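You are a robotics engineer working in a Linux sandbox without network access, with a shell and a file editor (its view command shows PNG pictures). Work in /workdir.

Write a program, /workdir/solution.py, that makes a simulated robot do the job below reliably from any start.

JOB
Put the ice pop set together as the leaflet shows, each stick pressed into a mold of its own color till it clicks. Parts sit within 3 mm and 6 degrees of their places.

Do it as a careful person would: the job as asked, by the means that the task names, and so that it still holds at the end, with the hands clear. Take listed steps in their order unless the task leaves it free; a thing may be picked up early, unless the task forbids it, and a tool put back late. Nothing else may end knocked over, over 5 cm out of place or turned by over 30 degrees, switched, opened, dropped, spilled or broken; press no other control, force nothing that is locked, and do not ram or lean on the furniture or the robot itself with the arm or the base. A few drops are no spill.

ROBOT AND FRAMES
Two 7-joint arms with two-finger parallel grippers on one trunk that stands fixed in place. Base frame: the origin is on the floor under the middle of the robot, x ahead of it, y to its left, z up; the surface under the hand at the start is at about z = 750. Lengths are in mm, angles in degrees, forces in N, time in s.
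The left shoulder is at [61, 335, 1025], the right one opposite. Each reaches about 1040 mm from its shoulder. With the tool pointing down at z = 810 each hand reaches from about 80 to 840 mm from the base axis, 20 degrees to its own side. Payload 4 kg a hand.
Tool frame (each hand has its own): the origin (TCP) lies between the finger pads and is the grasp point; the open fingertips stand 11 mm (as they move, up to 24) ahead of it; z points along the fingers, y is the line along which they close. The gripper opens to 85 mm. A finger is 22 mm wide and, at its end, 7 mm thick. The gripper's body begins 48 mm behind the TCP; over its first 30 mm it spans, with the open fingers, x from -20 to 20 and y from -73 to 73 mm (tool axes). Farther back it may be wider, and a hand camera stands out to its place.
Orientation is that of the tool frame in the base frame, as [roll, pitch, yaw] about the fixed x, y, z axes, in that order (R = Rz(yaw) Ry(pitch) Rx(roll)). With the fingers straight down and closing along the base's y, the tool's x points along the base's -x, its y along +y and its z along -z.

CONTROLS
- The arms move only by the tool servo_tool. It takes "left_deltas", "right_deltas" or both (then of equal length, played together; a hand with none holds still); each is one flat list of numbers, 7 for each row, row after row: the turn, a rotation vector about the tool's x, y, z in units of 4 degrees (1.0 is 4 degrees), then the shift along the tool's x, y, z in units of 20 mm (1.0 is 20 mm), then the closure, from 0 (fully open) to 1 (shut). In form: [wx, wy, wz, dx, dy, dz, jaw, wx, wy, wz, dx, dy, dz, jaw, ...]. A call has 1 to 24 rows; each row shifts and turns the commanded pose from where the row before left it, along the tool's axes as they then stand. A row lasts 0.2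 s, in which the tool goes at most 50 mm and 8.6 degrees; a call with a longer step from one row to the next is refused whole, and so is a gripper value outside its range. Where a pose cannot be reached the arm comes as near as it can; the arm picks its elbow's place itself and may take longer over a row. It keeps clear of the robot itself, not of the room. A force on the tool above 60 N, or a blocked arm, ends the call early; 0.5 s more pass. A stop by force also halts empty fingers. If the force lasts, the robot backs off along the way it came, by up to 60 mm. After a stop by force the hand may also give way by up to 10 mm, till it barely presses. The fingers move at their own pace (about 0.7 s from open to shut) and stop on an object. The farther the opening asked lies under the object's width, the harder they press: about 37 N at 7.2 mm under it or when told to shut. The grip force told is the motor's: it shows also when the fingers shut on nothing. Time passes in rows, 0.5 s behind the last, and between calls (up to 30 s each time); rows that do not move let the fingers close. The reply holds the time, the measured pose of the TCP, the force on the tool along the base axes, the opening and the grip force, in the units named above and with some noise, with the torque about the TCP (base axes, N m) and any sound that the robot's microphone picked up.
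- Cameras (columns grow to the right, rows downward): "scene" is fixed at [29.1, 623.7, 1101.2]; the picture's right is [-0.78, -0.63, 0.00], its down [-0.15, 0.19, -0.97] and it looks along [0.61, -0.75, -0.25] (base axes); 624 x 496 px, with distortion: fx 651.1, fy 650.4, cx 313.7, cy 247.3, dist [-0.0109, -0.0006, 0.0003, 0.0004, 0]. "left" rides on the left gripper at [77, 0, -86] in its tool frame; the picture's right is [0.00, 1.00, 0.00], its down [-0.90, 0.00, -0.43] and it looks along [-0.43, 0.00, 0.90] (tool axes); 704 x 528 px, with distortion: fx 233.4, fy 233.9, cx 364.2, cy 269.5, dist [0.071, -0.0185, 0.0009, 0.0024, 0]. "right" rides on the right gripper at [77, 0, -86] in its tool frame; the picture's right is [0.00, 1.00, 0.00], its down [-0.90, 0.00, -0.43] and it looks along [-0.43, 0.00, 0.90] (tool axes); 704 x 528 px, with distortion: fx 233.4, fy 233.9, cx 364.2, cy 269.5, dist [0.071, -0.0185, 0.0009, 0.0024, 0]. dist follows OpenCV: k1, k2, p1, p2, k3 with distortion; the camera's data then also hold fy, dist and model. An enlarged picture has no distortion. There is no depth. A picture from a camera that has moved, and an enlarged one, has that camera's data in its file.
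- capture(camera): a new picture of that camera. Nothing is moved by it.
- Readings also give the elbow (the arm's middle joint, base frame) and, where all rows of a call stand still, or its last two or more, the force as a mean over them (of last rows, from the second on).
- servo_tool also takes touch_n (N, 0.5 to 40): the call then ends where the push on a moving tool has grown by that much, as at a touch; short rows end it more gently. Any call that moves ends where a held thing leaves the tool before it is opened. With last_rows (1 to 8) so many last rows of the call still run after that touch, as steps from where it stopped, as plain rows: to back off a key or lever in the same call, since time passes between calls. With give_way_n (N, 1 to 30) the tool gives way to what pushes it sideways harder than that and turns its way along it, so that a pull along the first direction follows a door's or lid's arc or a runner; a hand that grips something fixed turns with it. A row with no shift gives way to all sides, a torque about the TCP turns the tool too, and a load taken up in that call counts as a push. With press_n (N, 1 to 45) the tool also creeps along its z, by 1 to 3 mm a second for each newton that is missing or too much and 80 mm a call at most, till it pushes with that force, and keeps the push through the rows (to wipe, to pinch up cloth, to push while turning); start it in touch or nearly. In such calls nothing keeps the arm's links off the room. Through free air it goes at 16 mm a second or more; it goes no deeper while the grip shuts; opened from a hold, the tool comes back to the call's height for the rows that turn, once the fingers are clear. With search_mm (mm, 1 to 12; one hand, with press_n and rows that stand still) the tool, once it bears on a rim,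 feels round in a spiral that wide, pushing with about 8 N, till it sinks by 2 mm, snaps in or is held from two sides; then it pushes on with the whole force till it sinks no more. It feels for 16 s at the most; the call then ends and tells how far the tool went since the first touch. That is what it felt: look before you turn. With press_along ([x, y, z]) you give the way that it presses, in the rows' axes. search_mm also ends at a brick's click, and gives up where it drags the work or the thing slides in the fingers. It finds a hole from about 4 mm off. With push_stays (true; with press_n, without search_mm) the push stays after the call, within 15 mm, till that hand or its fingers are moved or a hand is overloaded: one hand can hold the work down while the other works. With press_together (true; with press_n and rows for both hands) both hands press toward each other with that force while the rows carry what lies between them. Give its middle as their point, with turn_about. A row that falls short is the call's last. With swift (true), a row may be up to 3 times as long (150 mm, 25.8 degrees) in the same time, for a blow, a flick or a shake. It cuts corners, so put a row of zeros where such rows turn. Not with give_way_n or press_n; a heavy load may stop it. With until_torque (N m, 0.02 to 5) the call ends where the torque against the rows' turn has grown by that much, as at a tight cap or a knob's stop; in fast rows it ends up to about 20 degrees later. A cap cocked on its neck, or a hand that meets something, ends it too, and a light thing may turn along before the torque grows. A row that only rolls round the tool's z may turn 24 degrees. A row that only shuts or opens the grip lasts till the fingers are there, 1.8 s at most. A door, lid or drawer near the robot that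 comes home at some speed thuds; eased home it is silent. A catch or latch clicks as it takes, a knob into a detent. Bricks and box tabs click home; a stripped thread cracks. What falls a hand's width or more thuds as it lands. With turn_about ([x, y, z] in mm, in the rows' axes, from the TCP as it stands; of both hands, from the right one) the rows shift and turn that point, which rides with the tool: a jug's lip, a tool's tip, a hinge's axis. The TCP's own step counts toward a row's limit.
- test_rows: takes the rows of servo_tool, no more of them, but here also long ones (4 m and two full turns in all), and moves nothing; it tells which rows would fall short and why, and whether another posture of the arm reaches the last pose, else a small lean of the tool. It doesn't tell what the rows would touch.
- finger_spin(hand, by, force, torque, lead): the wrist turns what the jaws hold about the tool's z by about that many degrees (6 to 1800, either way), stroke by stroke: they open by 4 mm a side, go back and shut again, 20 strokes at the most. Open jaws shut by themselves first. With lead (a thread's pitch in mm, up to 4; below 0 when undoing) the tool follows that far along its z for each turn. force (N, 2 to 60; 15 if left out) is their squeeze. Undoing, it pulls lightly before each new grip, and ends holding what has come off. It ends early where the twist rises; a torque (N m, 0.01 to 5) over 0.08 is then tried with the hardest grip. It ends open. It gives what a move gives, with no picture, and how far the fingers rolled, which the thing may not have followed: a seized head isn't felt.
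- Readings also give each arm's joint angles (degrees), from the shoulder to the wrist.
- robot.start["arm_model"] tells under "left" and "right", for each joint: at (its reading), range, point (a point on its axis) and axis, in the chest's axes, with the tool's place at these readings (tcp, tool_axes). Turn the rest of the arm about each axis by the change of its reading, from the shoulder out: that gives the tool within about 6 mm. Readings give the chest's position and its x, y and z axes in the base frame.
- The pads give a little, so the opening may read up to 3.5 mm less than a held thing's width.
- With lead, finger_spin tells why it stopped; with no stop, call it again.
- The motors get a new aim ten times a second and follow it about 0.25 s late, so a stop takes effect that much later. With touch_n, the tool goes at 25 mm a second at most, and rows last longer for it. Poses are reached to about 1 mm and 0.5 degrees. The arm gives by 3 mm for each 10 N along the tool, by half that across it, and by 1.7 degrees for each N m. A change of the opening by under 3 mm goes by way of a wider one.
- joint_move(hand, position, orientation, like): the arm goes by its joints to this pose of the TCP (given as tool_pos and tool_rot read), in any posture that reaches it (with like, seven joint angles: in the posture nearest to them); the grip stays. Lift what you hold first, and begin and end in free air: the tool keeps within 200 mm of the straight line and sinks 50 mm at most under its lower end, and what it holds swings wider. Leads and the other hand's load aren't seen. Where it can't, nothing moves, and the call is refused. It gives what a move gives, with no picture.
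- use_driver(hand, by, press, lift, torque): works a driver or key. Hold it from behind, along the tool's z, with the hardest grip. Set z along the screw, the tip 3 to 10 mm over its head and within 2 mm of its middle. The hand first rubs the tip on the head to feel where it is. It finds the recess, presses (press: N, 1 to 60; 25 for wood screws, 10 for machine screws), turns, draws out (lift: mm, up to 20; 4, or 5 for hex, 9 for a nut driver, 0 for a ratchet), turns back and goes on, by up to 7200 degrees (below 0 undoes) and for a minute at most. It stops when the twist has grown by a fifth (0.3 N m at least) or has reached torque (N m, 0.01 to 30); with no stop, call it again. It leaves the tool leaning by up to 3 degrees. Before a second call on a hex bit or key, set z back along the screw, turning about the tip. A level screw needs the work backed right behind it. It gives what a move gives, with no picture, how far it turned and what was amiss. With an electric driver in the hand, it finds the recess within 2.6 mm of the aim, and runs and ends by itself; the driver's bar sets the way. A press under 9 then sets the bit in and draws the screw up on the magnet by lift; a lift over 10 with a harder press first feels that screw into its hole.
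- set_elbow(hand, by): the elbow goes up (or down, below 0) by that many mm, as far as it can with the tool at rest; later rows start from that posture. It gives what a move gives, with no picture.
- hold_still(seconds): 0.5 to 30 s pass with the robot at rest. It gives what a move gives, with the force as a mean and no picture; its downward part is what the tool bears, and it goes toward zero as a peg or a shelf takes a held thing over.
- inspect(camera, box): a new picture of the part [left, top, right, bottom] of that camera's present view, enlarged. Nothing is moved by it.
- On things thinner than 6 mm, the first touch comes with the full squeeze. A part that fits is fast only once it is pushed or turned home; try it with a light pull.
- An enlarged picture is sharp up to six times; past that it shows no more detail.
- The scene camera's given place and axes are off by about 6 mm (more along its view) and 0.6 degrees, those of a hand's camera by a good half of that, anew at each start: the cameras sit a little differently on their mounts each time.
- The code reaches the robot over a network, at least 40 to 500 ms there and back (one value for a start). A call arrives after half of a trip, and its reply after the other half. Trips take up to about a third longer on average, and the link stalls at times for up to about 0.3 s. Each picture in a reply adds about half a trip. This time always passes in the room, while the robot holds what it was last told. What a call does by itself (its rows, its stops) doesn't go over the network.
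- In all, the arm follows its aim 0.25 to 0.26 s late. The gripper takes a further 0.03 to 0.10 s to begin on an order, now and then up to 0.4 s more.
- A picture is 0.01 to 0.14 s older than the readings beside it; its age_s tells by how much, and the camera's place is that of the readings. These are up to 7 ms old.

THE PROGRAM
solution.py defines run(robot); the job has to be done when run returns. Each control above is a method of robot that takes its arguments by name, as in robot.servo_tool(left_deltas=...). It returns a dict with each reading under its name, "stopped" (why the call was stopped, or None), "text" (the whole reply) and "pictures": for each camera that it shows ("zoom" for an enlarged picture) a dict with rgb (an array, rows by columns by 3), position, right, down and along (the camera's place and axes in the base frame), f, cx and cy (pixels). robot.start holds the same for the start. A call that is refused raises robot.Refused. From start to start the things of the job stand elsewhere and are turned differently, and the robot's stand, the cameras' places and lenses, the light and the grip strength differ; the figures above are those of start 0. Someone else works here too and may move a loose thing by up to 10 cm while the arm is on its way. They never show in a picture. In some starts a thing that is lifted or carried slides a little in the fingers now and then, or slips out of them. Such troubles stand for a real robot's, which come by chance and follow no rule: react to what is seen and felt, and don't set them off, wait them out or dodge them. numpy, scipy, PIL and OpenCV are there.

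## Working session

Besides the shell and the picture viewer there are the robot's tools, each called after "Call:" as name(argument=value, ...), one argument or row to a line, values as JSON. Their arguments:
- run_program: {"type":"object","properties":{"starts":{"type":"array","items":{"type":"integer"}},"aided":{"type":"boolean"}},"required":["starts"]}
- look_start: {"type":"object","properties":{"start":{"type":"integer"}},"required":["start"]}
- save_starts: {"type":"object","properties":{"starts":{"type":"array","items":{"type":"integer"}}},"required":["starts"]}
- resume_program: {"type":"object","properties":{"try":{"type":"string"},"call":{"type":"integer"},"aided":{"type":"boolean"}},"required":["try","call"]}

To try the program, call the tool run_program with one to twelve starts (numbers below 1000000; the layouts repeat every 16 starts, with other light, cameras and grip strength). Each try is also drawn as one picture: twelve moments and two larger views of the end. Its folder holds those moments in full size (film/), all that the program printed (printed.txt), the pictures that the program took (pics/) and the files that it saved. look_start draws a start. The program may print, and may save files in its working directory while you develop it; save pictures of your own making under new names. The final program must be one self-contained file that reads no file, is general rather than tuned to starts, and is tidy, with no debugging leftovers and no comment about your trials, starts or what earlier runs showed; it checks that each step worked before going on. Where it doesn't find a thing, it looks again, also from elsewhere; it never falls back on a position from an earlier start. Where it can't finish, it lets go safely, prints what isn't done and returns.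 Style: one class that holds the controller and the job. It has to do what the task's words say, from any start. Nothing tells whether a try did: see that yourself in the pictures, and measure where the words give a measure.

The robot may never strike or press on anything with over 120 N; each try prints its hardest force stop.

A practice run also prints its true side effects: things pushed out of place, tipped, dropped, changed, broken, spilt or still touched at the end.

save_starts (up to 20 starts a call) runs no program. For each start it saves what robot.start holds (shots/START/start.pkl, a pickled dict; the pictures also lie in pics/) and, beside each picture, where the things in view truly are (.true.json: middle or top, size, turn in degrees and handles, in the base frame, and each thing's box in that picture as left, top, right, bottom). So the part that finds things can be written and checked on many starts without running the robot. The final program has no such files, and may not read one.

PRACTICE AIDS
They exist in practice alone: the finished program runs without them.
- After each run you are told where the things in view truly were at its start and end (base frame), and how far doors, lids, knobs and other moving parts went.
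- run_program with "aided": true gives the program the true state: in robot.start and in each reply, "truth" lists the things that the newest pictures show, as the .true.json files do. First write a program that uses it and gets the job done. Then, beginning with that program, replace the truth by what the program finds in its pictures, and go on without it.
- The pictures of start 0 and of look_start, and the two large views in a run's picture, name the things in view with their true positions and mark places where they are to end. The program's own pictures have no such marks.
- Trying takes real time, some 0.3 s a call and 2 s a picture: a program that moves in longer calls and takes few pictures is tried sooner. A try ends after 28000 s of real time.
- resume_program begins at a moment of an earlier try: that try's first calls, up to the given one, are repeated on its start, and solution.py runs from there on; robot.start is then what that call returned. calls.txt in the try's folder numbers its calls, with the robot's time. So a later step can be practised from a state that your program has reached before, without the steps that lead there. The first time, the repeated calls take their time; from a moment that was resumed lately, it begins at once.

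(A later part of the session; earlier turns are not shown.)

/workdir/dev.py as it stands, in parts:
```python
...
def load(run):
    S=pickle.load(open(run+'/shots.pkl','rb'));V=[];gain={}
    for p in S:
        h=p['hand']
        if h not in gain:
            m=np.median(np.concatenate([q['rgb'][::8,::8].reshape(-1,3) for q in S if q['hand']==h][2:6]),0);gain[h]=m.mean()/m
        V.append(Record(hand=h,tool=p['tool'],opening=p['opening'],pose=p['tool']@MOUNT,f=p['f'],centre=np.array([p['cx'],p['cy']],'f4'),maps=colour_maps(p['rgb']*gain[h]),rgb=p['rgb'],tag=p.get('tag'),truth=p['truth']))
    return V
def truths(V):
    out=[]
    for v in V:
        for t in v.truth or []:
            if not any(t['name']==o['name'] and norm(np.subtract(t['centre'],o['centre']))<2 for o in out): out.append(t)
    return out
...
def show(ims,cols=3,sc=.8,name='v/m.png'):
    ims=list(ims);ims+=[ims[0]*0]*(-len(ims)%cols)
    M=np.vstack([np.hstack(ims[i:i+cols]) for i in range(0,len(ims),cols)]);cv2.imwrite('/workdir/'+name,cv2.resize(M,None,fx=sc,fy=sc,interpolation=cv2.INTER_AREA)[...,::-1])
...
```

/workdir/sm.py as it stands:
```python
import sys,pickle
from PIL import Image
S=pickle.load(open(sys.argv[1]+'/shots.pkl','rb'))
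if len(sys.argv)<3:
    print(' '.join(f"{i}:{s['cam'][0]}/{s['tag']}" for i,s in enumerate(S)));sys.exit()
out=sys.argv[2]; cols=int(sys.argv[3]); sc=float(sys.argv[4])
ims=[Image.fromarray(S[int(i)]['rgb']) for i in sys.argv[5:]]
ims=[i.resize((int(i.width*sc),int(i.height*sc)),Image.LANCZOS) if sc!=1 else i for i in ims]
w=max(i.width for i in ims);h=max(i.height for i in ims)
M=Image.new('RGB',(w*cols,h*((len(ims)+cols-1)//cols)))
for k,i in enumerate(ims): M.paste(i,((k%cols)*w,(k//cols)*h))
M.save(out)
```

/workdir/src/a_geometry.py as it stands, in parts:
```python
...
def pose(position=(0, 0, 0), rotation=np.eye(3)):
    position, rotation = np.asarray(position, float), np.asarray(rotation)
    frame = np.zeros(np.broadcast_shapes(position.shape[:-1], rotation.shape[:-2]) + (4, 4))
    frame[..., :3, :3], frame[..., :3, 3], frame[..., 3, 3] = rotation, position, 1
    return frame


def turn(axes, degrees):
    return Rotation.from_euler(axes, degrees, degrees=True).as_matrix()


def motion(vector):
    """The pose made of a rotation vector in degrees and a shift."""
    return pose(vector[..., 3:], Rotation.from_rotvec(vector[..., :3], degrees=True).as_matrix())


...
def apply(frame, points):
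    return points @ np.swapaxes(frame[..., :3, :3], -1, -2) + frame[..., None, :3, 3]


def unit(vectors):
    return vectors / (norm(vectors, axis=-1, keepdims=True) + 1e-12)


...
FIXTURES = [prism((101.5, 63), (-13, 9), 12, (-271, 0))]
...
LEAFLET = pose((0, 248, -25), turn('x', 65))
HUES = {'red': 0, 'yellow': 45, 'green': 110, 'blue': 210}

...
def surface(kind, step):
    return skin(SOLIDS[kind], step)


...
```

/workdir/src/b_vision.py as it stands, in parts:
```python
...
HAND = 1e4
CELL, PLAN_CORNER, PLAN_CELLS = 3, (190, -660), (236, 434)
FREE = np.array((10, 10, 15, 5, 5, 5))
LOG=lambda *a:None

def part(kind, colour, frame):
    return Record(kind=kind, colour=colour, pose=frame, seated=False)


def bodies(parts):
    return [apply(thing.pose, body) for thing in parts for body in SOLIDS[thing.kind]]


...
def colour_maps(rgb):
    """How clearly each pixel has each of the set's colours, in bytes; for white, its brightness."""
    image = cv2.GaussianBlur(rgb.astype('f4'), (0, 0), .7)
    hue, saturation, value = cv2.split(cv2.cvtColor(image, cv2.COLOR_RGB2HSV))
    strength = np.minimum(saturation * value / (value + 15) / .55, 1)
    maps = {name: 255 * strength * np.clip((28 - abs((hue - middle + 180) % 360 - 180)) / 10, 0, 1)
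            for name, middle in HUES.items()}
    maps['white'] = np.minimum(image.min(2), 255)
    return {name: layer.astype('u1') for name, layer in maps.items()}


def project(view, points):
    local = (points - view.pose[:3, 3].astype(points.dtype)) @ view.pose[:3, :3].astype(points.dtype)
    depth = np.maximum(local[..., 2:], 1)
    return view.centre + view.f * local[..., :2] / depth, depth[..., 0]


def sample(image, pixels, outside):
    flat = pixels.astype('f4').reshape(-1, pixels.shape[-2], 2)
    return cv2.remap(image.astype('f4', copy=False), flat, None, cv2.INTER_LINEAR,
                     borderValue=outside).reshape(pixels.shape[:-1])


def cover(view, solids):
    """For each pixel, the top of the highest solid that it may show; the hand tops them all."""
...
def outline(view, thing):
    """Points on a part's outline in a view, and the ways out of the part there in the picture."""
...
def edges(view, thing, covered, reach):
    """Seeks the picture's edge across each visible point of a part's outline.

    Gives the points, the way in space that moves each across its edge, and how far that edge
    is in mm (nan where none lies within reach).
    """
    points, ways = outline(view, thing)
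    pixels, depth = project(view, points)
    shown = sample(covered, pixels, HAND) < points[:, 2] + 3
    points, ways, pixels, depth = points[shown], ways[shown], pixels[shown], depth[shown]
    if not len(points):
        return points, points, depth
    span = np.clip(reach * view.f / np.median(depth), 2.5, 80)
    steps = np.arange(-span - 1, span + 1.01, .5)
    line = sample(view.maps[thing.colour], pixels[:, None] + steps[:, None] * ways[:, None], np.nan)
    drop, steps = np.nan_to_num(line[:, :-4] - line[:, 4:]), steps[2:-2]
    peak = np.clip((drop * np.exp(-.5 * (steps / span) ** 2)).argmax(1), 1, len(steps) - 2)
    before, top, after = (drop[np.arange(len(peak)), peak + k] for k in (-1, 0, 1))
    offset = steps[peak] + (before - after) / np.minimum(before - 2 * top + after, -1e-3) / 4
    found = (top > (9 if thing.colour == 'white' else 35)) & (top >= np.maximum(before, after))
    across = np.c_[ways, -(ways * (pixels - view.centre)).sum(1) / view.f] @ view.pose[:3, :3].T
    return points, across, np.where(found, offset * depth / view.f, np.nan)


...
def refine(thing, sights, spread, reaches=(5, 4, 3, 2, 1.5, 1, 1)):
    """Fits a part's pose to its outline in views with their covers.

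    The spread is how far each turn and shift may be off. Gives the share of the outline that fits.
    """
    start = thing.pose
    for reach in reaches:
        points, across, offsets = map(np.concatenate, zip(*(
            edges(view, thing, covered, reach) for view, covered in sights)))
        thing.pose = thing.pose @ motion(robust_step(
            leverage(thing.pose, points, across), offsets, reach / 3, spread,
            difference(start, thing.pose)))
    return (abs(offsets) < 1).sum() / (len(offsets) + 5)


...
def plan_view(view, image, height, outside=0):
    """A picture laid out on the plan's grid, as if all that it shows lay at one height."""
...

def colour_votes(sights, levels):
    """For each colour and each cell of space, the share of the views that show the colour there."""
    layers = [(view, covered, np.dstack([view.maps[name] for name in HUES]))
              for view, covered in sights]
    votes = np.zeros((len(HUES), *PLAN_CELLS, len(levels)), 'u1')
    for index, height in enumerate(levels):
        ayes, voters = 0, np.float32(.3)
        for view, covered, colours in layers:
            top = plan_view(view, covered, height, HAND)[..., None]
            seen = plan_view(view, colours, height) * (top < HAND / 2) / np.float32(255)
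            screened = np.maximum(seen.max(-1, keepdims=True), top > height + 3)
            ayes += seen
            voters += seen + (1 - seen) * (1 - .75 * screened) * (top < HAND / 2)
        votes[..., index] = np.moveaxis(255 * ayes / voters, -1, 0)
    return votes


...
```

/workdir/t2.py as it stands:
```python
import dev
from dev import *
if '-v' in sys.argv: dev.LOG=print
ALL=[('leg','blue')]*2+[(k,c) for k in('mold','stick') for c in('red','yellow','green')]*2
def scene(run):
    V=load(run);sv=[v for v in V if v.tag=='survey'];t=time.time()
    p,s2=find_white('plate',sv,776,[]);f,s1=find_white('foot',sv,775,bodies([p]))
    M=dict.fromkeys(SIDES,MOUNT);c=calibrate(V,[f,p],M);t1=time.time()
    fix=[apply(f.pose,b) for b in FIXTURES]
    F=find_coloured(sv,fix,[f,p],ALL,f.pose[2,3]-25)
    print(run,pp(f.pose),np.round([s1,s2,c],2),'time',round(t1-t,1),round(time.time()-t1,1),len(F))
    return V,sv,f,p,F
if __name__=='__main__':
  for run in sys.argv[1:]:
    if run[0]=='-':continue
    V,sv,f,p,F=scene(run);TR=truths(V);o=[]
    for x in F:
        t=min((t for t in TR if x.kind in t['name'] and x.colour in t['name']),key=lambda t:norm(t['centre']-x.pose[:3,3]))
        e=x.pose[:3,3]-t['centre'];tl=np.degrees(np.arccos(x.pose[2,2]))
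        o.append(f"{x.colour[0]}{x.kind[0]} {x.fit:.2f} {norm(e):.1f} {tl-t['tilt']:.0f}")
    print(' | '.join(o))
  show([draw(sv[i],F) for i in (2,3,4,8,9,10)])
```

```bash
cd /workdir && python3 - <<'E'
s=open('src/b_vision.py').read()
s=s[:s.index('def colour_votes')]
s=s.replace("(value + 15) / .55, 1)","(value + 15) / .75, 1)").replace("(abs(offsets) < 1).sum() / (len(offsets) + 5)","(abs(offsets) < 1.5).sum() / (len(offsets) + 5)")
s=s.replace("else 35))","else 28))")
s+='''def seeds(views, solids, known, bounds):
    """For each colour, the places within bounds where most views show it, apart from known parts."""
    levels = np.arange(bounds[0][2], bounds[1][2], 2 * CELL)
    ayes = np.zeros((len(levels), *PLAN_CELLS, len(HUES)), 'u1')
    noes = np.zeros_like(ayes)
    for view in views:
        covered = cover(view, solids + bodies(known))
        colours = np.dstack([(view.maps[name] > COLOURED) & (cover(view, bodies(
            thing for thing in known if thing.colour == name)) == 0) for name in HUES]).astype('u1')
        covered[np.max([view.maps[name] for name in HUES], 0) > COLOURED] = HAND
        for index, height in enumerate(levels):
            ayes[index] += plan_view(view, colours, height)
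            noes[index] += (plan_view(view, covered, height, HAND) < height + 3)[..., None]
    places = {}
    for index, colour in enumerate(HUES):
        votes = ayes[..., index].astype('f4')
        votes /= votes + 4 * noes[..., index] + .7 * (ayes.max(-1) > 0) + .8 * (ayes.sum(-1, 'u1') - votes) + 1
        votes = (ndimage.gaussian_filter(votes, (1, 2, 2), mode='constant')
                 - ndimage.uniform_filter(votes, (1, 27, 27)))
        peaks = np.argwhere((votes == ndimage.maximum_filter(votes, (5, 7, 7))) & (votes > .12))
        peaks = peaks[np.argsort(-votes[tuple(peaks.T)])]
        LOG(colour,votes[tuple(peaks.T)])
        points = np.c_[PLAN_CORNER + CELL * peaks[:, 1:], levels[peaks[:, 0]]]
        places[colour] = points[((points >= bounds[0]) & (points <= bounds[1])).all(1)]
    return places


@lru_cache(None)
def silhouettes(kind):
    """Points on a part's outline as seen from each polar angle and bearing, ten degrees apart."""
    table = np.zeros((19, 10, 40, 3), 'f4')
    for polar, bearing in product(range(19), range(10)):
        camera = pose(rotation=turn('ZY', (10 * bearing, 10 * polar + 180))) @ pose((0, 0, -350))
        points = outline(Record(pose=camera, f=1, centre=0), part(kind, None, pose()))[0]
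        table[polar, bearing] = points[np.linspace(0, len(points) - 1, 40).astype(int)]
    return table


@lru_cache(None)
def attitudes():
    return turn('ZXZ', [(yaw, tilt, roll) for tilt in range(0, 181, 15) for roll in range(0, 180, 30)
                        for yaw in np.arange(0, 360, 15 / max(np.sin(np.radians(tilt)), .01))])


def misfit_map(view, covered, colour, seed):
    """For each pixel, how badly the outline of a part of that colour near the seed would lie there."""
    mask = (view.maps[colour] > COLOURED).astype('u1')
    size = project(view, seed)[1] / view.f
    inward, outward = (size * cv2.distanceTransform(m, cv2.DIST_L2, 3) for m in (mask, 1 - mask))
    screened = (covered > seed[2]) | (np.max([view.maps[name] for name in HUES], 0) > COLOURED)
    cost = np.minimum(inward, 6) + np.where(screened, UNSEEN * (1 - mask), np.minimum(outward, 10))
    return np.where(covered < HAND, cost, UNSEEN).astype('f4')


def misfit(kind, frames, maps):
    """How badly a part's outline fits the views' misfit maps, for each of many poses."""
    total = 0
    for view, cost in maps:
        local = (inv(view.pose) @ frames).astype('f4')
        eye = unit(-np.einsum('nij,ni->nj', local[:, :3, :3], local[:, :3, 3]))
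        angles = np.clip(eye[:, 2], -1, 1), abs(unit(eye[:, :2])[:, 0]).clip(0, 1)
        local[:, :3, :2] *= np.where(eye[:, None, :2] < 0, -1, 1)
        points = apply(local, silhouettes(kind)[tuple(np.rint(np.degrees(np.arccos(angles)) / 10).astype(int))])
        total += sample(cost, view.centre + view.f * points[..., :2] / points[..., 2:], UNSEEN).mean(1)
    return total / len(maps)


def likely_poses(kind, maps, seed):
    """The poses of a part round a seed point that fit the misfit maps best, with their misfits."""
    random = np.random.default_rng(0)
    trials = pose(seed, attitudes())[:, None] @ pose([(0, 0, z) for z in range(-30, 31, 10)])
    for size, keep in zip(np.geomspace(1, .15, 12), (60, 45, 30, 24, 20, 16, 12, 10, 8, 6, 4, 2)):
        costs = misfit(kind, trials.reshape(-1, 4, 4), maps).reshape(trials.shape[:2])
        order = np.argsort(costs.min(1))[:keep]
        frames = trials[order, costs.argmin(1)[order]]
        steps = random.normal(size=(40, 6)) * (7, 7, 16, 4, 4, 4) * size
        trials = frames[:, None] @ motion(np.vstack([np.zeros(6), steps]))
    return list(zip(costs.min(1)[order], frames))


def showing(sights, point):
    """Those of the views with their covers that have a point in the picture."""
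    return [(view, covered) for view, covered in sights
            if sample(covered, project(view, point[None])[0], HAND)[0] < HAND]


def find_coloured(views, solids, known, missing, bounds, least_fit):
    """Finds missing parts, given as (kind, colour), among known solids and parts."""
    sights = [(view, cover(view, solids + bodies(known))) for view in views]
    found, missing = [], list(missing)
    for colour, places in seeds(views, solids, known, bounds).items():
        for seed in places[:10]:
            kinds = sorted({kind for kind, hue in missing if hue == colour})
            near = showing(sights, seed)
            if not kinds or len(near) < 2 or any(
                    norm(apply(thing.pose, surface(thing.kind, 8)) - seed, axis=1).min() < 14
                    for thing in found if thing.colour == colour):
                continue
            maps = [(view, misfit_map(view, covered, colour, seed)) for view, covered in near]
            guesses = sorted(((cost, part(kind, colour, frame)) for kind in kinds
                              for cost, frame in likely_poses(kind, maps, seed)), key=lambda g: g[0])
            thing = guesses[0][1]
            thing.fit = refine(thing, near, FREE)
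            LOG(colour, seed, len(near), [(t.kind[0], round(float(c), 2)) for c, t in guesses], round(thing.fit, 2))
            if thing.fit > least_fit and all(norm(thing.pose[:3, 3] - other.pose[:3, 3]) > 14 for other in known + found):
                found.append(thing)
                missing.remove((thing.kind, colour))
    return found
'''
s=s.replace("LOG=lambda","COLOURED, UNSEEN = 115, 3.5\nLOG=lambda")
open('src/b_vision.py','w').write(s)
s=open('t2.py').read()
s=s.replace("F=find_coloured(sv,fix,[f,p],ALL,f.pose[2,3]-25)","""F=[];x0,y0,z0=f.pose[:3,3]
    for least in (.7,.55):
        miss=list(ALL)
        for x in F: miss.remove((x.kind,x.colour))
        if miss: F+=find_coloured(sv,fix,[f,p]+F,miss,[(200,y0-620,z0-21),(x0+245,y0+620,z0+110)],least)""")
open('t2.py','w').write(s)
E
python3 t2.py runs/008_start7; python3 t2.py -v runs/008_start0
```

```text
runs/008_start7 [537.9  30.  774.2][-89.9  -0.   -0. ] [0.33 0.62 0.84] time 3.2 20.9 14
rm 0.72 0.6 0 | rs 0.71 1.5 0 | rm 0.75 0.7 0 | rs 0.72 1.1 0 | ym 0.77 1.1 0 | gm 0.76 0.3 0 | gs 0.77 1.0 0 | gm 0.71 0.4 0 | gs 0.72 0.7 -0 | bl 0.77 0.2 0 | bl 0.75 0.9 0 | ym 0.69 0.4 0 | ys 0.60 2.3 -1 | ys 0.65 1.8 0
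red [0.61 0.54 0.53 0.53 0.53 0.52 0.52 0.46 0.46 0.42 0.41 0.4  0.36 0.35 0.34 0.3  0.22 0.21 0.16 0.15 0.14 0.13 0.13 0.13 0.13 0.13]
yellow [0.56 0.55 0.52 0.51 0.44 0.44 0.43 0.41 0.4  0.39 0.38 0.36 0.36 0.36 0.34 0.34 0.34 0.33 0.33 0.33 0.32 0.31 0.31 0.3  0.3  0.3  0.29 0.29 0.28 0.28 0.27
 0.27 0.26 0.26 0.25 0.24 0.24 0.24 0.23 0.23 0.23 0.22 0.22 0.22 0.22 0.21 0.21 0.2  0.2  0.19 0.19 0.18 0.18 0.18 0.18 0.17 0.17 0.17 0.17 0.17 0.17 0.17
 0.17 0.16 0.16 0.16 0.15 0.15 0.15 0.14 0.14 0.14 0.14 0.14 0.14 0.14 0.14 0.13 0.13 0.12 0.12 0.12 0.12 0.12]
green [0.52 0.51 0.5  0.5  0.47 0.47 0.42 0.39 0.35 0.34 0.33 0.32 0.31 0.19 0.18 0.15 0.15 0.15 0.13 0.13]
blue [0.43 0.4  0.38 0.36 0.35 0.31 0.3  0.29 0.28 0.28 0.26 0.26 0.26 0.19 0.18 0.18 0.17 0.17 0.16 0.16 0.15 0.13]
red [529.  294.  783.2] 7 [('m', 1.67), ('m', 1.7), ('s', 3.99), ('s', 4.04)] 0.79
red [ 388.  -153.   771.2] 7 [('s', 1.43), ('s', 1.43), ('m', 4.08), ('m', 4.09)] 0.69
red [ 523.  -285.   783.2] 7 [('s', 1.84), ('s', 1.85), ('m', 3.04), ('m', 3.05)] 0.68
red [ 520.  -261.   771.2] 7 [('s', 1.88), ('s', 1.89), ('m', 3.08), ('m', 3.08)] 0.67
red [ 394.  -132.   771.2] 7 [('s', 1.41), ('s', 1.42), ('m', 4.07), ('m', 4.09)] 0.69
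red [625.  240.  843.2] 5 [('m', 1.31), ('m', 1.32), ('s', 3.0), ('s', 3.0)] 0.8
red [ 379.  -189.   765.2] 7 [('s', 1.47), ('s', 1.49)] 0.68
yellow [694.  102.  777.2] 7 [('m', 2.43), ('m', 2.44), ('s', 3.67), ('s', 3.67)] 0.63
yellow [631.  147.  771.2] 5 [('m', 1.65), ('m', 1.76), ('s', 3.53), ('s', 3.56)] 0.68
yellow [ 631.  -348.   771.2] 6 [('s', 1.92), ('s', 1.92), ('m', 3.36), ('m', 3.38)] 0.63
yellow [628.  147.  843.2] 5 [('m', 1.4), ('m', 1.41), ('s', 3.08), ('s', 3.1)] 0.68
yellow [ 409.  -471.   771.2] 3 [('s', 1.21), ('s', 1.23), ('m', 3.78), ('m', 3.79)] 0.83
yellow [691.  102.  849.2] 3 [('m', 1.65), ('m', 1.67), ('s', 2.35), ('s', 2.37)] 0.6
yellow [496.  495.  783.2] 4 [('m', 3.02), ('m', 3.04), ('s', 3.17), ('s', 3.19)] 0.29
yellow [526.  495.  783.2] 4 [('s', 3.16), ('s', 3.17), ('m', 3.26), ('m', 3.26)] 0.1
yellow [460.  495.  801.2] 3 [('s', 2.5), ('s', 2.5), ('m', 2.55), ('m', 2.56)] 0.18
yellow [670.  495.  765.2] 6 [('m', 3.44), ('m', 3.45), ('s', 3.82), ('s', 3.88)] 0.3
green [421.  -87.  771.2] 7 [('s', 1.64), ('s', 1.66), ('m', 3.81), ('m', 3.82)] 0.63
green [439.  -75.  771.2] 7 [('s', 1.66), ('s', 1.67), ('m', 3.83), ('m', 3.84)] 0.62
green [709.  168.  837.2] 4 [('m', 2.22), ('m', 2.22), ('s', 3.09), ('s', 3.09)] 0.62
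green [ 415.  -324.   765.2] 5 [('s', 1.74), ('s', 1.74), ('m', 4.51), ('m', 4.51)] 0.71
green [361.  111.  765.2] 8 [('m', 1.65), ('m', 1.66), ('s', 3.73), ('s', 3.73)] 0.66
green [370.  126.  777.2] 7 [('m', 1.57), ('m', 1.58), ('s', 3.62), ('s', 3.63)] 0.67
green [421.  108.  771.2] 7 [('m', 1.52), ('m', 1.52), ('s', 3.83), ('s', 3.83)] 0.71
green [709.  168.  771.2] 5 [('m', 2.72), ('m', 2.72), ('s', 4.0), ('s', 4.0)] 0.58
green [403.   93.  819.2] 5 [('s', 3.28), ('s', 3.28), ('m', 3.34), ('m', 3.47)] 0.2
green [634.  141.  873.2] 4 [('m', 3.79), ('m', 3.85), ('s', 4.12), ('s', 4.2)] 0.19
blue [682.   57.  789.2] 6 [('l', 2.88), ('l', 2.99)] 0.69
blue [712.   60.  765.2] 6 [('l', 2.54), ('l', 2.57)] 0.67
blue [ 685.  -297.   783.2] 5 [('l', 2.81), ('l', 2.85)] 0.76
blue [ 754.  -339.   789.2] 3 [('l', 4.13), ('l', 4.34)] 0.32
red [0.53 0.53 0.53 0.52 0.42 0.41 0.4  0.36 0.35 0.34 0.3  0.16 0.15 0.14 0.13 0.13 0.13 0.13 0.13]
yellow [0.56 0.55 0.52 0.51 0.44 0.43 0.41 0.4  0.39 0.38 0.36 0.36 0.36 0.34 0.34 0.34 0.33 0.33 0.32 0.31 0.31 0.3  0.3  0.3  0.29 0.29 0.28 0.28 0.27 0.27 0.26
 0.26 0.25 0.24 0.24 0.24 0.23 0.23 0.23 0.22 0.22 0.22 0.22 0.21 0.21 0.2  0.2  0.19 0.19 0.18 0.18 0.18 0.18 0.17 0.17 0.17 0.17 0.17 0.17 0.17 0.17 0.16
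 0.16 0.16 0.15 0.15 0.15 0.14 0.14 0.14 0.14 0.14 0.14 0.14 0.14 0.13 0.13 0.12 0.12 0.12 0.12 0.12]
green [0.52 0.51 0.5  0.39 0.35 0.34 0.33 0.32 0.31 0.19 0.15 0.15 0.15 0.13 0.13]
blue [0.43 0.4  0.31 0.3  0.29 0.28 0.28 0.26 0.26 0.26 0.19 0.18 0.18 0.17 0.17 0.16 0.16 0.15]
red [ 388.  -153.   771.2] 7 [('s', 1.43), ('s', 1.43)] 0.69
red [ 523.  -285.   783.2] 7 [('s', 1.84), ('s', 1.85)] 0.68
yellow [694.  102.  777.2] 7 [('m', 2.43), ('m', 2.44), ('s', 3.67), ('s', 3.67)] 0.63
yellow [631.  147.  771.2] 5 [('m', 1.65), ('m', 1.76), ('s', 3.53), ('s', 3.56)] 0.68
yellow [ 631.  -348.   771.2] 6 [('s', 1.92), ('s', 1.92)] 0.63
green [421.  -87.  771.2] 7 [('s', 1.64), ('s', 1.66), ('m', 3.81), ('m', 3.82)] 0.63
green [709.  168.  837.2] 4 [('m', 2.22), ('m', 2.22)] 0.62
blue [682.   57.  789.2] 6 [('l', 2.88), ('l', 2.99)] 0.69
runs/008_start0 [ 538.  -119.9  774.2][-90.  -0.  -0.] [0.31 0.64 0.82] time 4.0 37.8 14
rm 0.79 1.0 0 | rm 0.80 1.2 0 | ys 0.83 0.8 -0 | gs 0.71 1.2 0 | gm 0.71 1.0 0 | bl 0.76 1.8 1 | rs 0.69 0.5 0 | rs 0.68 1.5 0 | ym 0.63 1.0 0 | ym 0.68 0.9 1 | ys 0.63 1.5 0 | gs 0.63 0.5 -1 | gm 0.62 2.1 0 | bl 0.69 1.3 1
```

```bash
cd /workdir && cat >> dev.py <<'E'
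def crop(v,x,cov,R=70,N=352,mode=None):
    c,z=project(v,x.pose[None,:3,3]);k=N/2/(R*v.f/z[0]);A=np.array([[k,0,N/2-k*c[0,0]],[0,k,N/2-k*c[0,1]]])
    im=cv2.warpAffine(v.rgb if mode is None else np.dstack([v.maps[x.colour]]*3),A,(N,N),flags=cv2.INTER_CUBIC)
    p,_,o=edges(v,x,cov,1.5)
    for a,b in zip(project(v,p)[0]@A[:,:2].T+A[:,2],o): cv2.circle(im,tuple((a*16).astype(int)),20,(255,255,255) if abs(b)<1.5 else (255,0,255) if b==b else (0,0,0),-1,cv2.LINE_AA,4)
    return im
E
cat > t3.py <<'E'
from t2 import *
V,sv,f,p,F=scene(sys.argv[1]);fix=[apply(f.pose,b) for b in FIXTURES];ims=[]
for i in (0,7,10,11,13):
    x=F[i];S=showing([(v,cover(v,fix+bodies([o for o in F+[f,p] if o is not x]))) for v in sv],x.pose[:3,3])
    print(x.kind,x.colour,refine(x,S,FREE),[(len(o),round(np.isnan(o).mean(),2),round(float(np.nanmedian(o)),2)) for o in (edges(v,x,c,1.5)[2] for v,c in S) if len(o)])
    ims+=[crop(v,x,c,mode=m) for v,c in S[:3] for m in (None,1)]
show(ims,6,.9)
E
python3 t3.py runs/008_start0 2>&1 | sed 's/np.float64//g'
```

```text
runs/008_start0 [ 538.  -119.9  774.2][-90.  -0.  -0.] [0.31 0.64 0.82] time 4.6 44.4 14
mold red 0.7595993322203672 [(109, (0.28), 0.06), (80, (0.16), 0.04), (105, (0.3), -0.18), (112, (0.24), -0.06), (74, (0.26), -0.23), (114, (0.24), -0.4)]
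stick red 0.6772486772486772 [(54, (0.44), 0.05), (59, (0.34), -0.06), (87, (0.37), 0.15), (111, (0.23), 0.16), (111, (0.3), 0.05), (81, (0.33), 0.41), (55, (0.31), 0.72)]
stick yellow 0.6257197696737045 [(86, (0.27), 0.0), (127, (0.28), 0.13), (131, (0.38), 0.23), (89, (0.36), 0.06), (83, (0.3), 0.1)]
stick green 0.6658227848101266 [(125, (0.3), -0.13), (106, (0.25), -0.13), (107, (0.54), 0.46), (103, (0.29), -0.03), (114, (0.31), -0.02), (128, (0.21), -0.02), (102, (0.26), -0.14)]
leg blue 0.6710526315789473 [(65, (0.31), -0.44), (64, (0.28), 0.23), (68, (0.34), 0.19), (31, (0.32), -0.5), (72, (0.31), -0.02), (74, (0.36), -0.09)]
```

View /workdir/v/m.png

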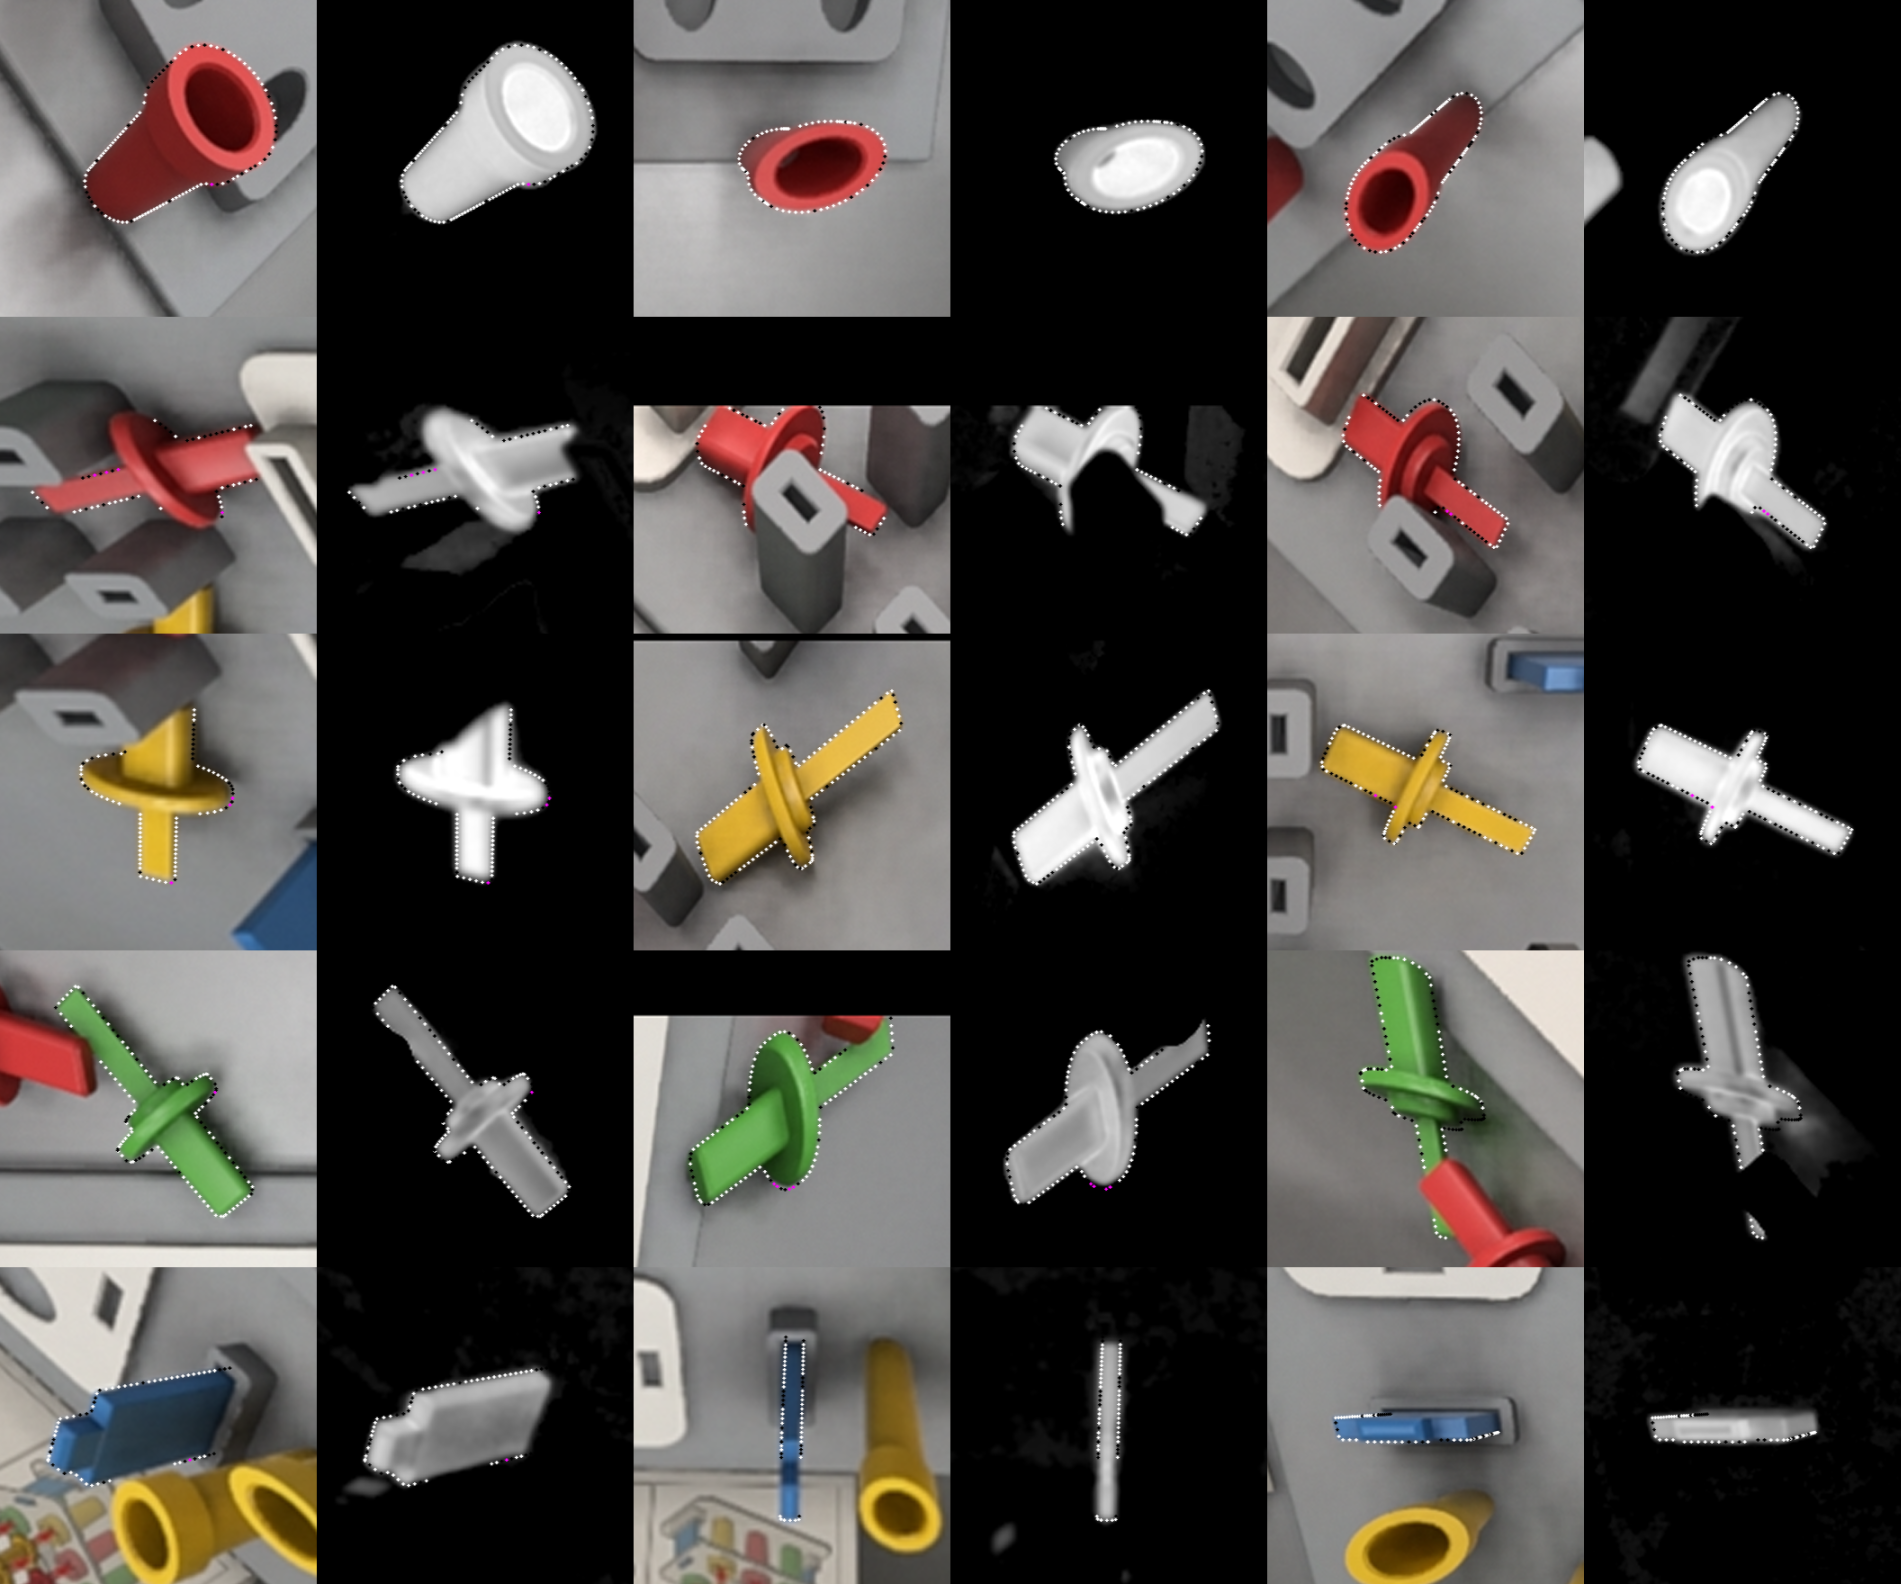

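```bash
cd /workdir && python3 - <<'E'
s=open('src/b_vision.py').read()
s=s.replace("""    peak = np.clip((drop * np.exp(-.5 * (steps / span) ** 2)).argmax(1), 1, len(steps) - 2)
""","""    crests = drop[:, 1:-1] * (drop[:, 1:-1] >= np.maximum(drop[:, :-2], drop[:, 2:]))
    peak = 1 + (crests * np.exp(-.5 * (steps[1:-1] / span) ** 2)).argmax(1)
""")
s=s.replace("""    strength = np.minimum(saturation * value / (value + 15) / .75, 1)
    maps = {name: 255 * strength * np.clip((28 - abs((hue - middle + 180) % 360 - 180)) / 10, 0, 1)
            for name, middle in HUES.items()}
""","""    saturation *= value / (value + 15)
    maps = {name: 255 * np.minimum(saturation / full, 1)
            * np.clip((28 - abs((hue - middle + 180) % 360 - 180)) / 10, 0, 1)
            for name, (middle, full) in HUES.items()}
""").replace("COLOURED, UNSEEN = 115","COLOURED, UNSEEN = 130").replace("else 28))","else 32))")
s=s.replace("        LOG(colour,votes[tuple(peaks.T)])\n","")
open('src/b_vision.py','w').write(s)
s=open('src/a_geometry.py').read()
s=s.replace("HUES = {'red': 0, 'yellow': 45, 'green': 110, 'blue': 210}","HUES = {'red': (0, .7), 'yellow': (45, .72), 'green': (110, .52), 'blue': (210, .58)}")
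open('src/a_geometry.py','w').write(s)
E
python3 t2.py runs/008_start7; python3 -m cProfile -s cumtime t2.py runs/008_start0 | head -42 | cut -c1-170 | grep -v -e importlib -e "^$"
```

```text
runs/008_start7 [537.9  30.  774.2][-89.9  -0.   -0. ] [0.33 0.62 0.94] time 3.2 17.0 14
rm 0.96 0.8 0 | rs 0.95 1.5 0 | rm 0.97 0.7 0 | rs 0.95 1.1 0 | ym 0.99 1.1 0 | ys 0.83 2.2 -1 | ym 0.87 0.4 0 | ys 0.89 1.6 -0 | gs 0.93 0.7 -0 | gm 0.99 0.3 0 | gm 0.95 0.5 0 | gs 0.95 1.0 0 | bl 0.96 0.1 0 | bl 0.95 0.8 1
runs/008_start0 [ 538.  -119.9  774.2][-90.  -0.  -0.] [0.31 0.64 0.94] time 5.7 19.7 14
rm 0.99 1.0 0 | rs 0.93 0.5 0 | rs 0.92 1.5 0 | rm 0.99 1.2 0 | ym 0.83 1.1 0 | ym 0.92 1.0 0 | ys 0.90 1.5 1 | ys 0.97 0.9 -0 | gs 0.84 0.5 -1 | gm 0.95 1.0 0 | gs 0.94 
         2217287 function calls (2201157 primitive calls) in 28.448 seconds
   Ordered by: cumulative time
   ncalls  tottime  percall  cumtime  percall filename:lineno(function)
    396/1    0.030    0.000   28.450   28.450 {built-in method builtins.exec}
        1    0.000    0.000   28.450   28.450 t2.py:1(<module>)
        1    0.002    0.002   27.057   27.057 t2.py:5(scene)
        1    0.004    0.004   19.707   19.707 <string>:548(find_coloured)
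     3074    0.009    0.000   12.195    0.004 {built-in method builtins.sorted}
       61    0.000    0.000   12.182    0.200 <string>:561(<genexpr>)
       23    0.098    0.004   12.182    0.530 <string>:529(likely_poses)
      276    4.568    0.017   11.998    0.043 <string>:516(misfit)
     1016    0.479    0.000    4.044    0.004 <string>:346(edges)
        1    0.722    0.722    3.854    3.854 <string>:463(seeds)
    10699    3.750    0.000    3.814    0.000 <string>:46(apply)
        1    0.029    0.029    3.790    3.790 <string>:402(calibrate)
     1670    0.614    0.000    3.790    0.002 <string>:322(outline)
       57    0.007    0.000    2.667    0.047 __init__.py:1(<module>)
       15    0.008    0.001    2.219    0.148 <string>:387(refine)
      721    0.005    0.000    2.035    0.003 <string>:394(<genexpr>)
        2    0.084    0.042    1.931    0.965 <string>:439(find_white)
    66734    1.926    0.000    1.926    0.000 {method 'reduce' of 'numpy.ufunc' objects}
      296    0.062    0.000    1.914    0.006 <string>:308(cover)
     4042    0.056    0.000    1.829    0.000 <string>:302(sample)
        1    0.136    0.136    1.625    1.625 dev.py:4(load)
     5993    0.348    0.000    1.484    0.000 <string>:79(along_loop)
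       20    0.681    0.034    1.458    0.073 <string>:284(colour_maps)
      576    0.056    0.000    1.390    0.002 <string>:430(plan_view)
      120    1.366    0.011    1.366    0.011 {filter2D}
     4042    1.360    0.000    1.360    0.000 {remap}
       88    0.614    0.007    1.242    0.014 <string>:506(misfit_map)
      576    1.220    0.002    1.220    0.002 {warpPerspective}
        3    0.030    0.010    1.210    0.403 <string>:489(silhouettes)
      296    0.035    0.000    1.089    0.004 <string>:156(fingers)
     1780    0.033    0.000    1.036    0.001 <string>:75(box)
```

```bash
cd /workdir && python3 sm.py runs/007_start0 && python3 - <<'E'
from dev import *
ims=[]
for run in ('runs/008_start0','runs/008_start7'):
    V=load(run);v=V[-2];f=[t for t in truths(V) if 'foot' in t['name']][0]
    L=pose(f['centre'],turn('z',-90))@LEAFLET
    g=np.stack(np.meshgrid(np.arange(-260,260.),np.arange(340,-20.,-1),0),-1)[:,:,0]
    u=project(v,apply(L,g))[0].astype('f4');im=cv2.remap(v.rgb,u,None,cv2.INTER_LINEAR)
    for x in range(-250,260,50): cv2.line(im,(x+260,0),(x+260,359),(0,0,255),1)
    for y in range(0,340,50): cv2.line(im,(0,340-y),(519,340-y),(0,0,255),1)
    ims.append(im)
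S=pickle.load(open('runs/007_start0/shots.pkl','rb'))
ims+=[cv2.resize(s['rgb'],(520,360)) for s in S if s['cam']!='scene'][:10]
show(ims,4,.9)
E
```

```text
0:r/plate 1:r/over 2:s/ 3:s/ 4:l/mold 5:l/over 6:s/ 7:l/mold 8:l/over 9:s/ 10:r/stick 11:r/stick 12:r/over 13:s/ 14:s/ 15:s/ 16:r/in 17:s/ 18:r/stick 19:r/stick 20:r/over 21:s/ 22:s/ 23:s/ 24:r/in 25:s/
```

View /workdir/v/m.png

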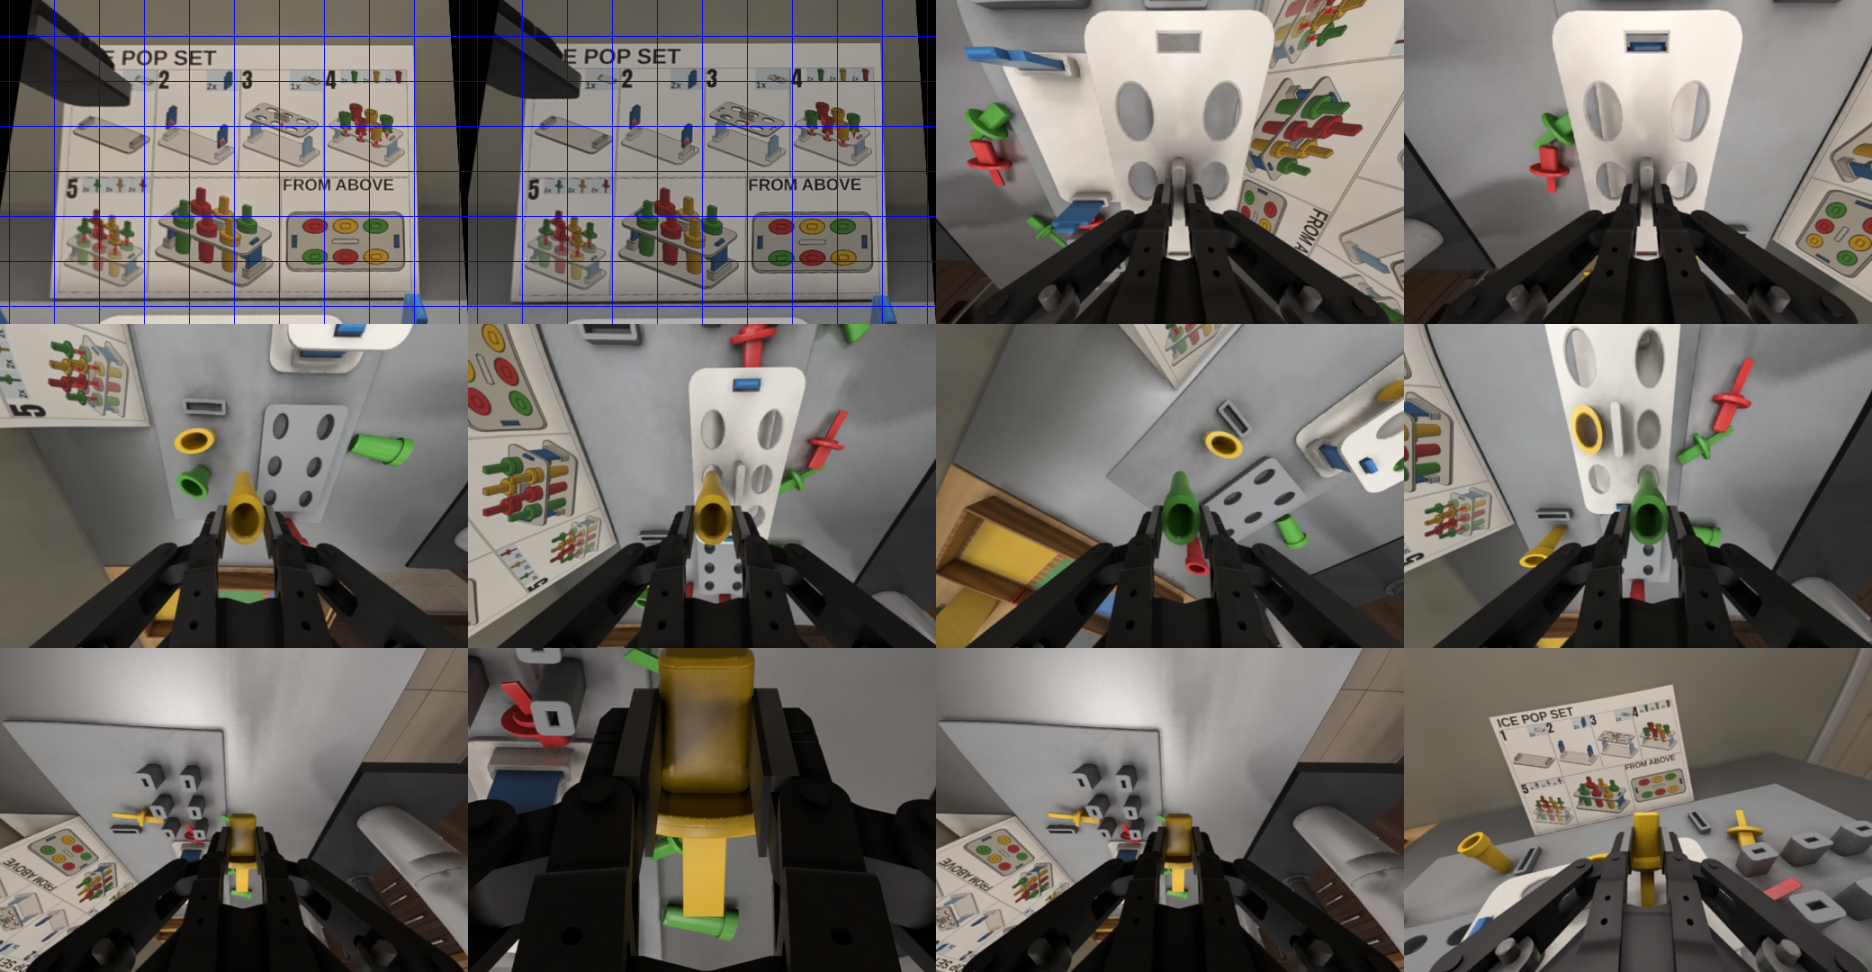

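```bash
cd /workdir && grep -n -E "^(touch|push|still)" runs/007_start0/printed.txt | sed -E 's/err .* F / F /' | cut -c1-330 | tail -24; grep -h -i -E "search|press" runs/004_start0/printed.txt | sed -E 's/err .* F / F /' | cut -c1-420 | head -5
```

```text
10:touch r 136.0 [537.6, -119.1, 874.1]  F [-0.07, -0.69, 4.64] w 10.1 36.8  
11:still r 137.1 [537.6, -119.1, 874.1]  F [0.24, -0.48, 4.72] w 10.1 36.9  
24:touch l 166.6 [570.7, -120.2, 888.2]  F [-0.16, 0.09, -0.02] w 30.5 37.1  
25:still l 167.7 [570.7, -120.2, 888.5]  F [-0.05, 0.05, -0.11] w 30.5 36.8  
37:touch l 188.3 [507.0, -54.7, 872.2]  F [-0.17, -0.13, 2.3] w 30.3 36.8  
38:still l 189.4 [507.0, -54.7, 872.2]  F [-0.06, 0.13, 2.49] w 30.3 37.0  
54:touch r 237.3 [533.7, -176.2, 911.1]  F [-0.8, -0.8, 2.3] w 22.9 36.1 ['right hand out of reach, approached as far as the arm can: row 8 (row 8: joint 6, 7 at its end (1 is at the shoulder); short by 3.0 mm and 0.0 degrees)', "stopped in row 8 (right hand): the force on the tool changed by as much as was asked; the commanded 
55:still r 238.4 [533.7, -176.3, 911.1]  F [-0.25, -0.51, 1.6] w 22.9 36.6  
56:push r 239.8 [534.0, -176.0, 911.0]  F [-1.4, -1.29, 3.25] w 22.5 36.5  
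57:push r 241.2 [534.8, -176.5, 910.0]  F [-1.24, -1.34, 5.17] w 22.5 36.4  
58:push r 242.7 [535.1, -176.7, 909.4]  F [-0.79, -1.27, 7.59] w 22.5 36.9  
59:push r 244.1 [535.2, -176.2, 909.3]  F [-0.99, -2.2, 6.8] w 22.5 37.3  
60:push r 245.6 [535.7, -176.1, 908.9]  F [-0.69, -2.9, 9.0] w 22.5 36.7  
61:push r 247.1 [535.7, -176.1, 908.4]  F [-0.2, -2.66, 9.62] w 22.5 36.2  
62:push r 248.5 [536.4, -176.0, 908.0]  F [-0.08, -2.18, 11.43] w 22.5 36.9  
76:touch r 296.9 [487.5, -56.8, 887.7]  F [0.55, 0.03, 6.68] w 22.2 37.3  
77:still r 298.0 [487.5, -56.8, 887.7]  F [0.37, 0.0, 6.82] w 22.2 36.3  
78:push r 299.4 [487.5, -56.4, 885.4]  F [0.09, 0.15, 6.92] w 22.2 37.2 ['heard: snap'] 
79:push r 300.8 [488.0, -56.1, 884.4]  F [-1.31, 0.3, 8.46] w 22.2 36.8  
80:push r 302.3 [488.1, -56.2, 884.4]  F [-1.02, 0.0, 8.52] w 22.2 36.8  
81:push r 303.7 [488.0, -56.1, 884.2]  F [-1.74, 0.08, 11.72] w 22.2 36.8  
82:push r 305.1 [487.8, -56.0, 884.0]  F [-2.4, -0.07, 15.15] w 22.2 37.3  
83:push r 306.6 [487.8, -55.9, 883.9]  F [-2.7, 0.07, 16.73] w 22.2 36.6  
84:push r 308.0 [488.0, -55.4, 883.7]  F [-5.17, -0.44, 20.49] w 22.2 36.7  
search r 76.7 [539.7, -226.8, 848.3]  F [0.14, 0.5, 7.77] w 8.0 36.8 ['the right tool went since the first touch: [-0.2, 1.1, -0.2]'] 
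search l 106.5 [538.0, -11.8, 845.7]  F [-2.06, 1.37, 6.1] w 8.2 37.2 ['the left tool went since the first touch: [0.0, 0.9, -17.6]', 'stopped in row 3 (left hand): it sank and bears again, or is held from two sides; the commanded pose is now the measured one'] stopped in row 3 (left hand): it sank and bears again, or is held from two sides; the commanded pose is now the measured one
```

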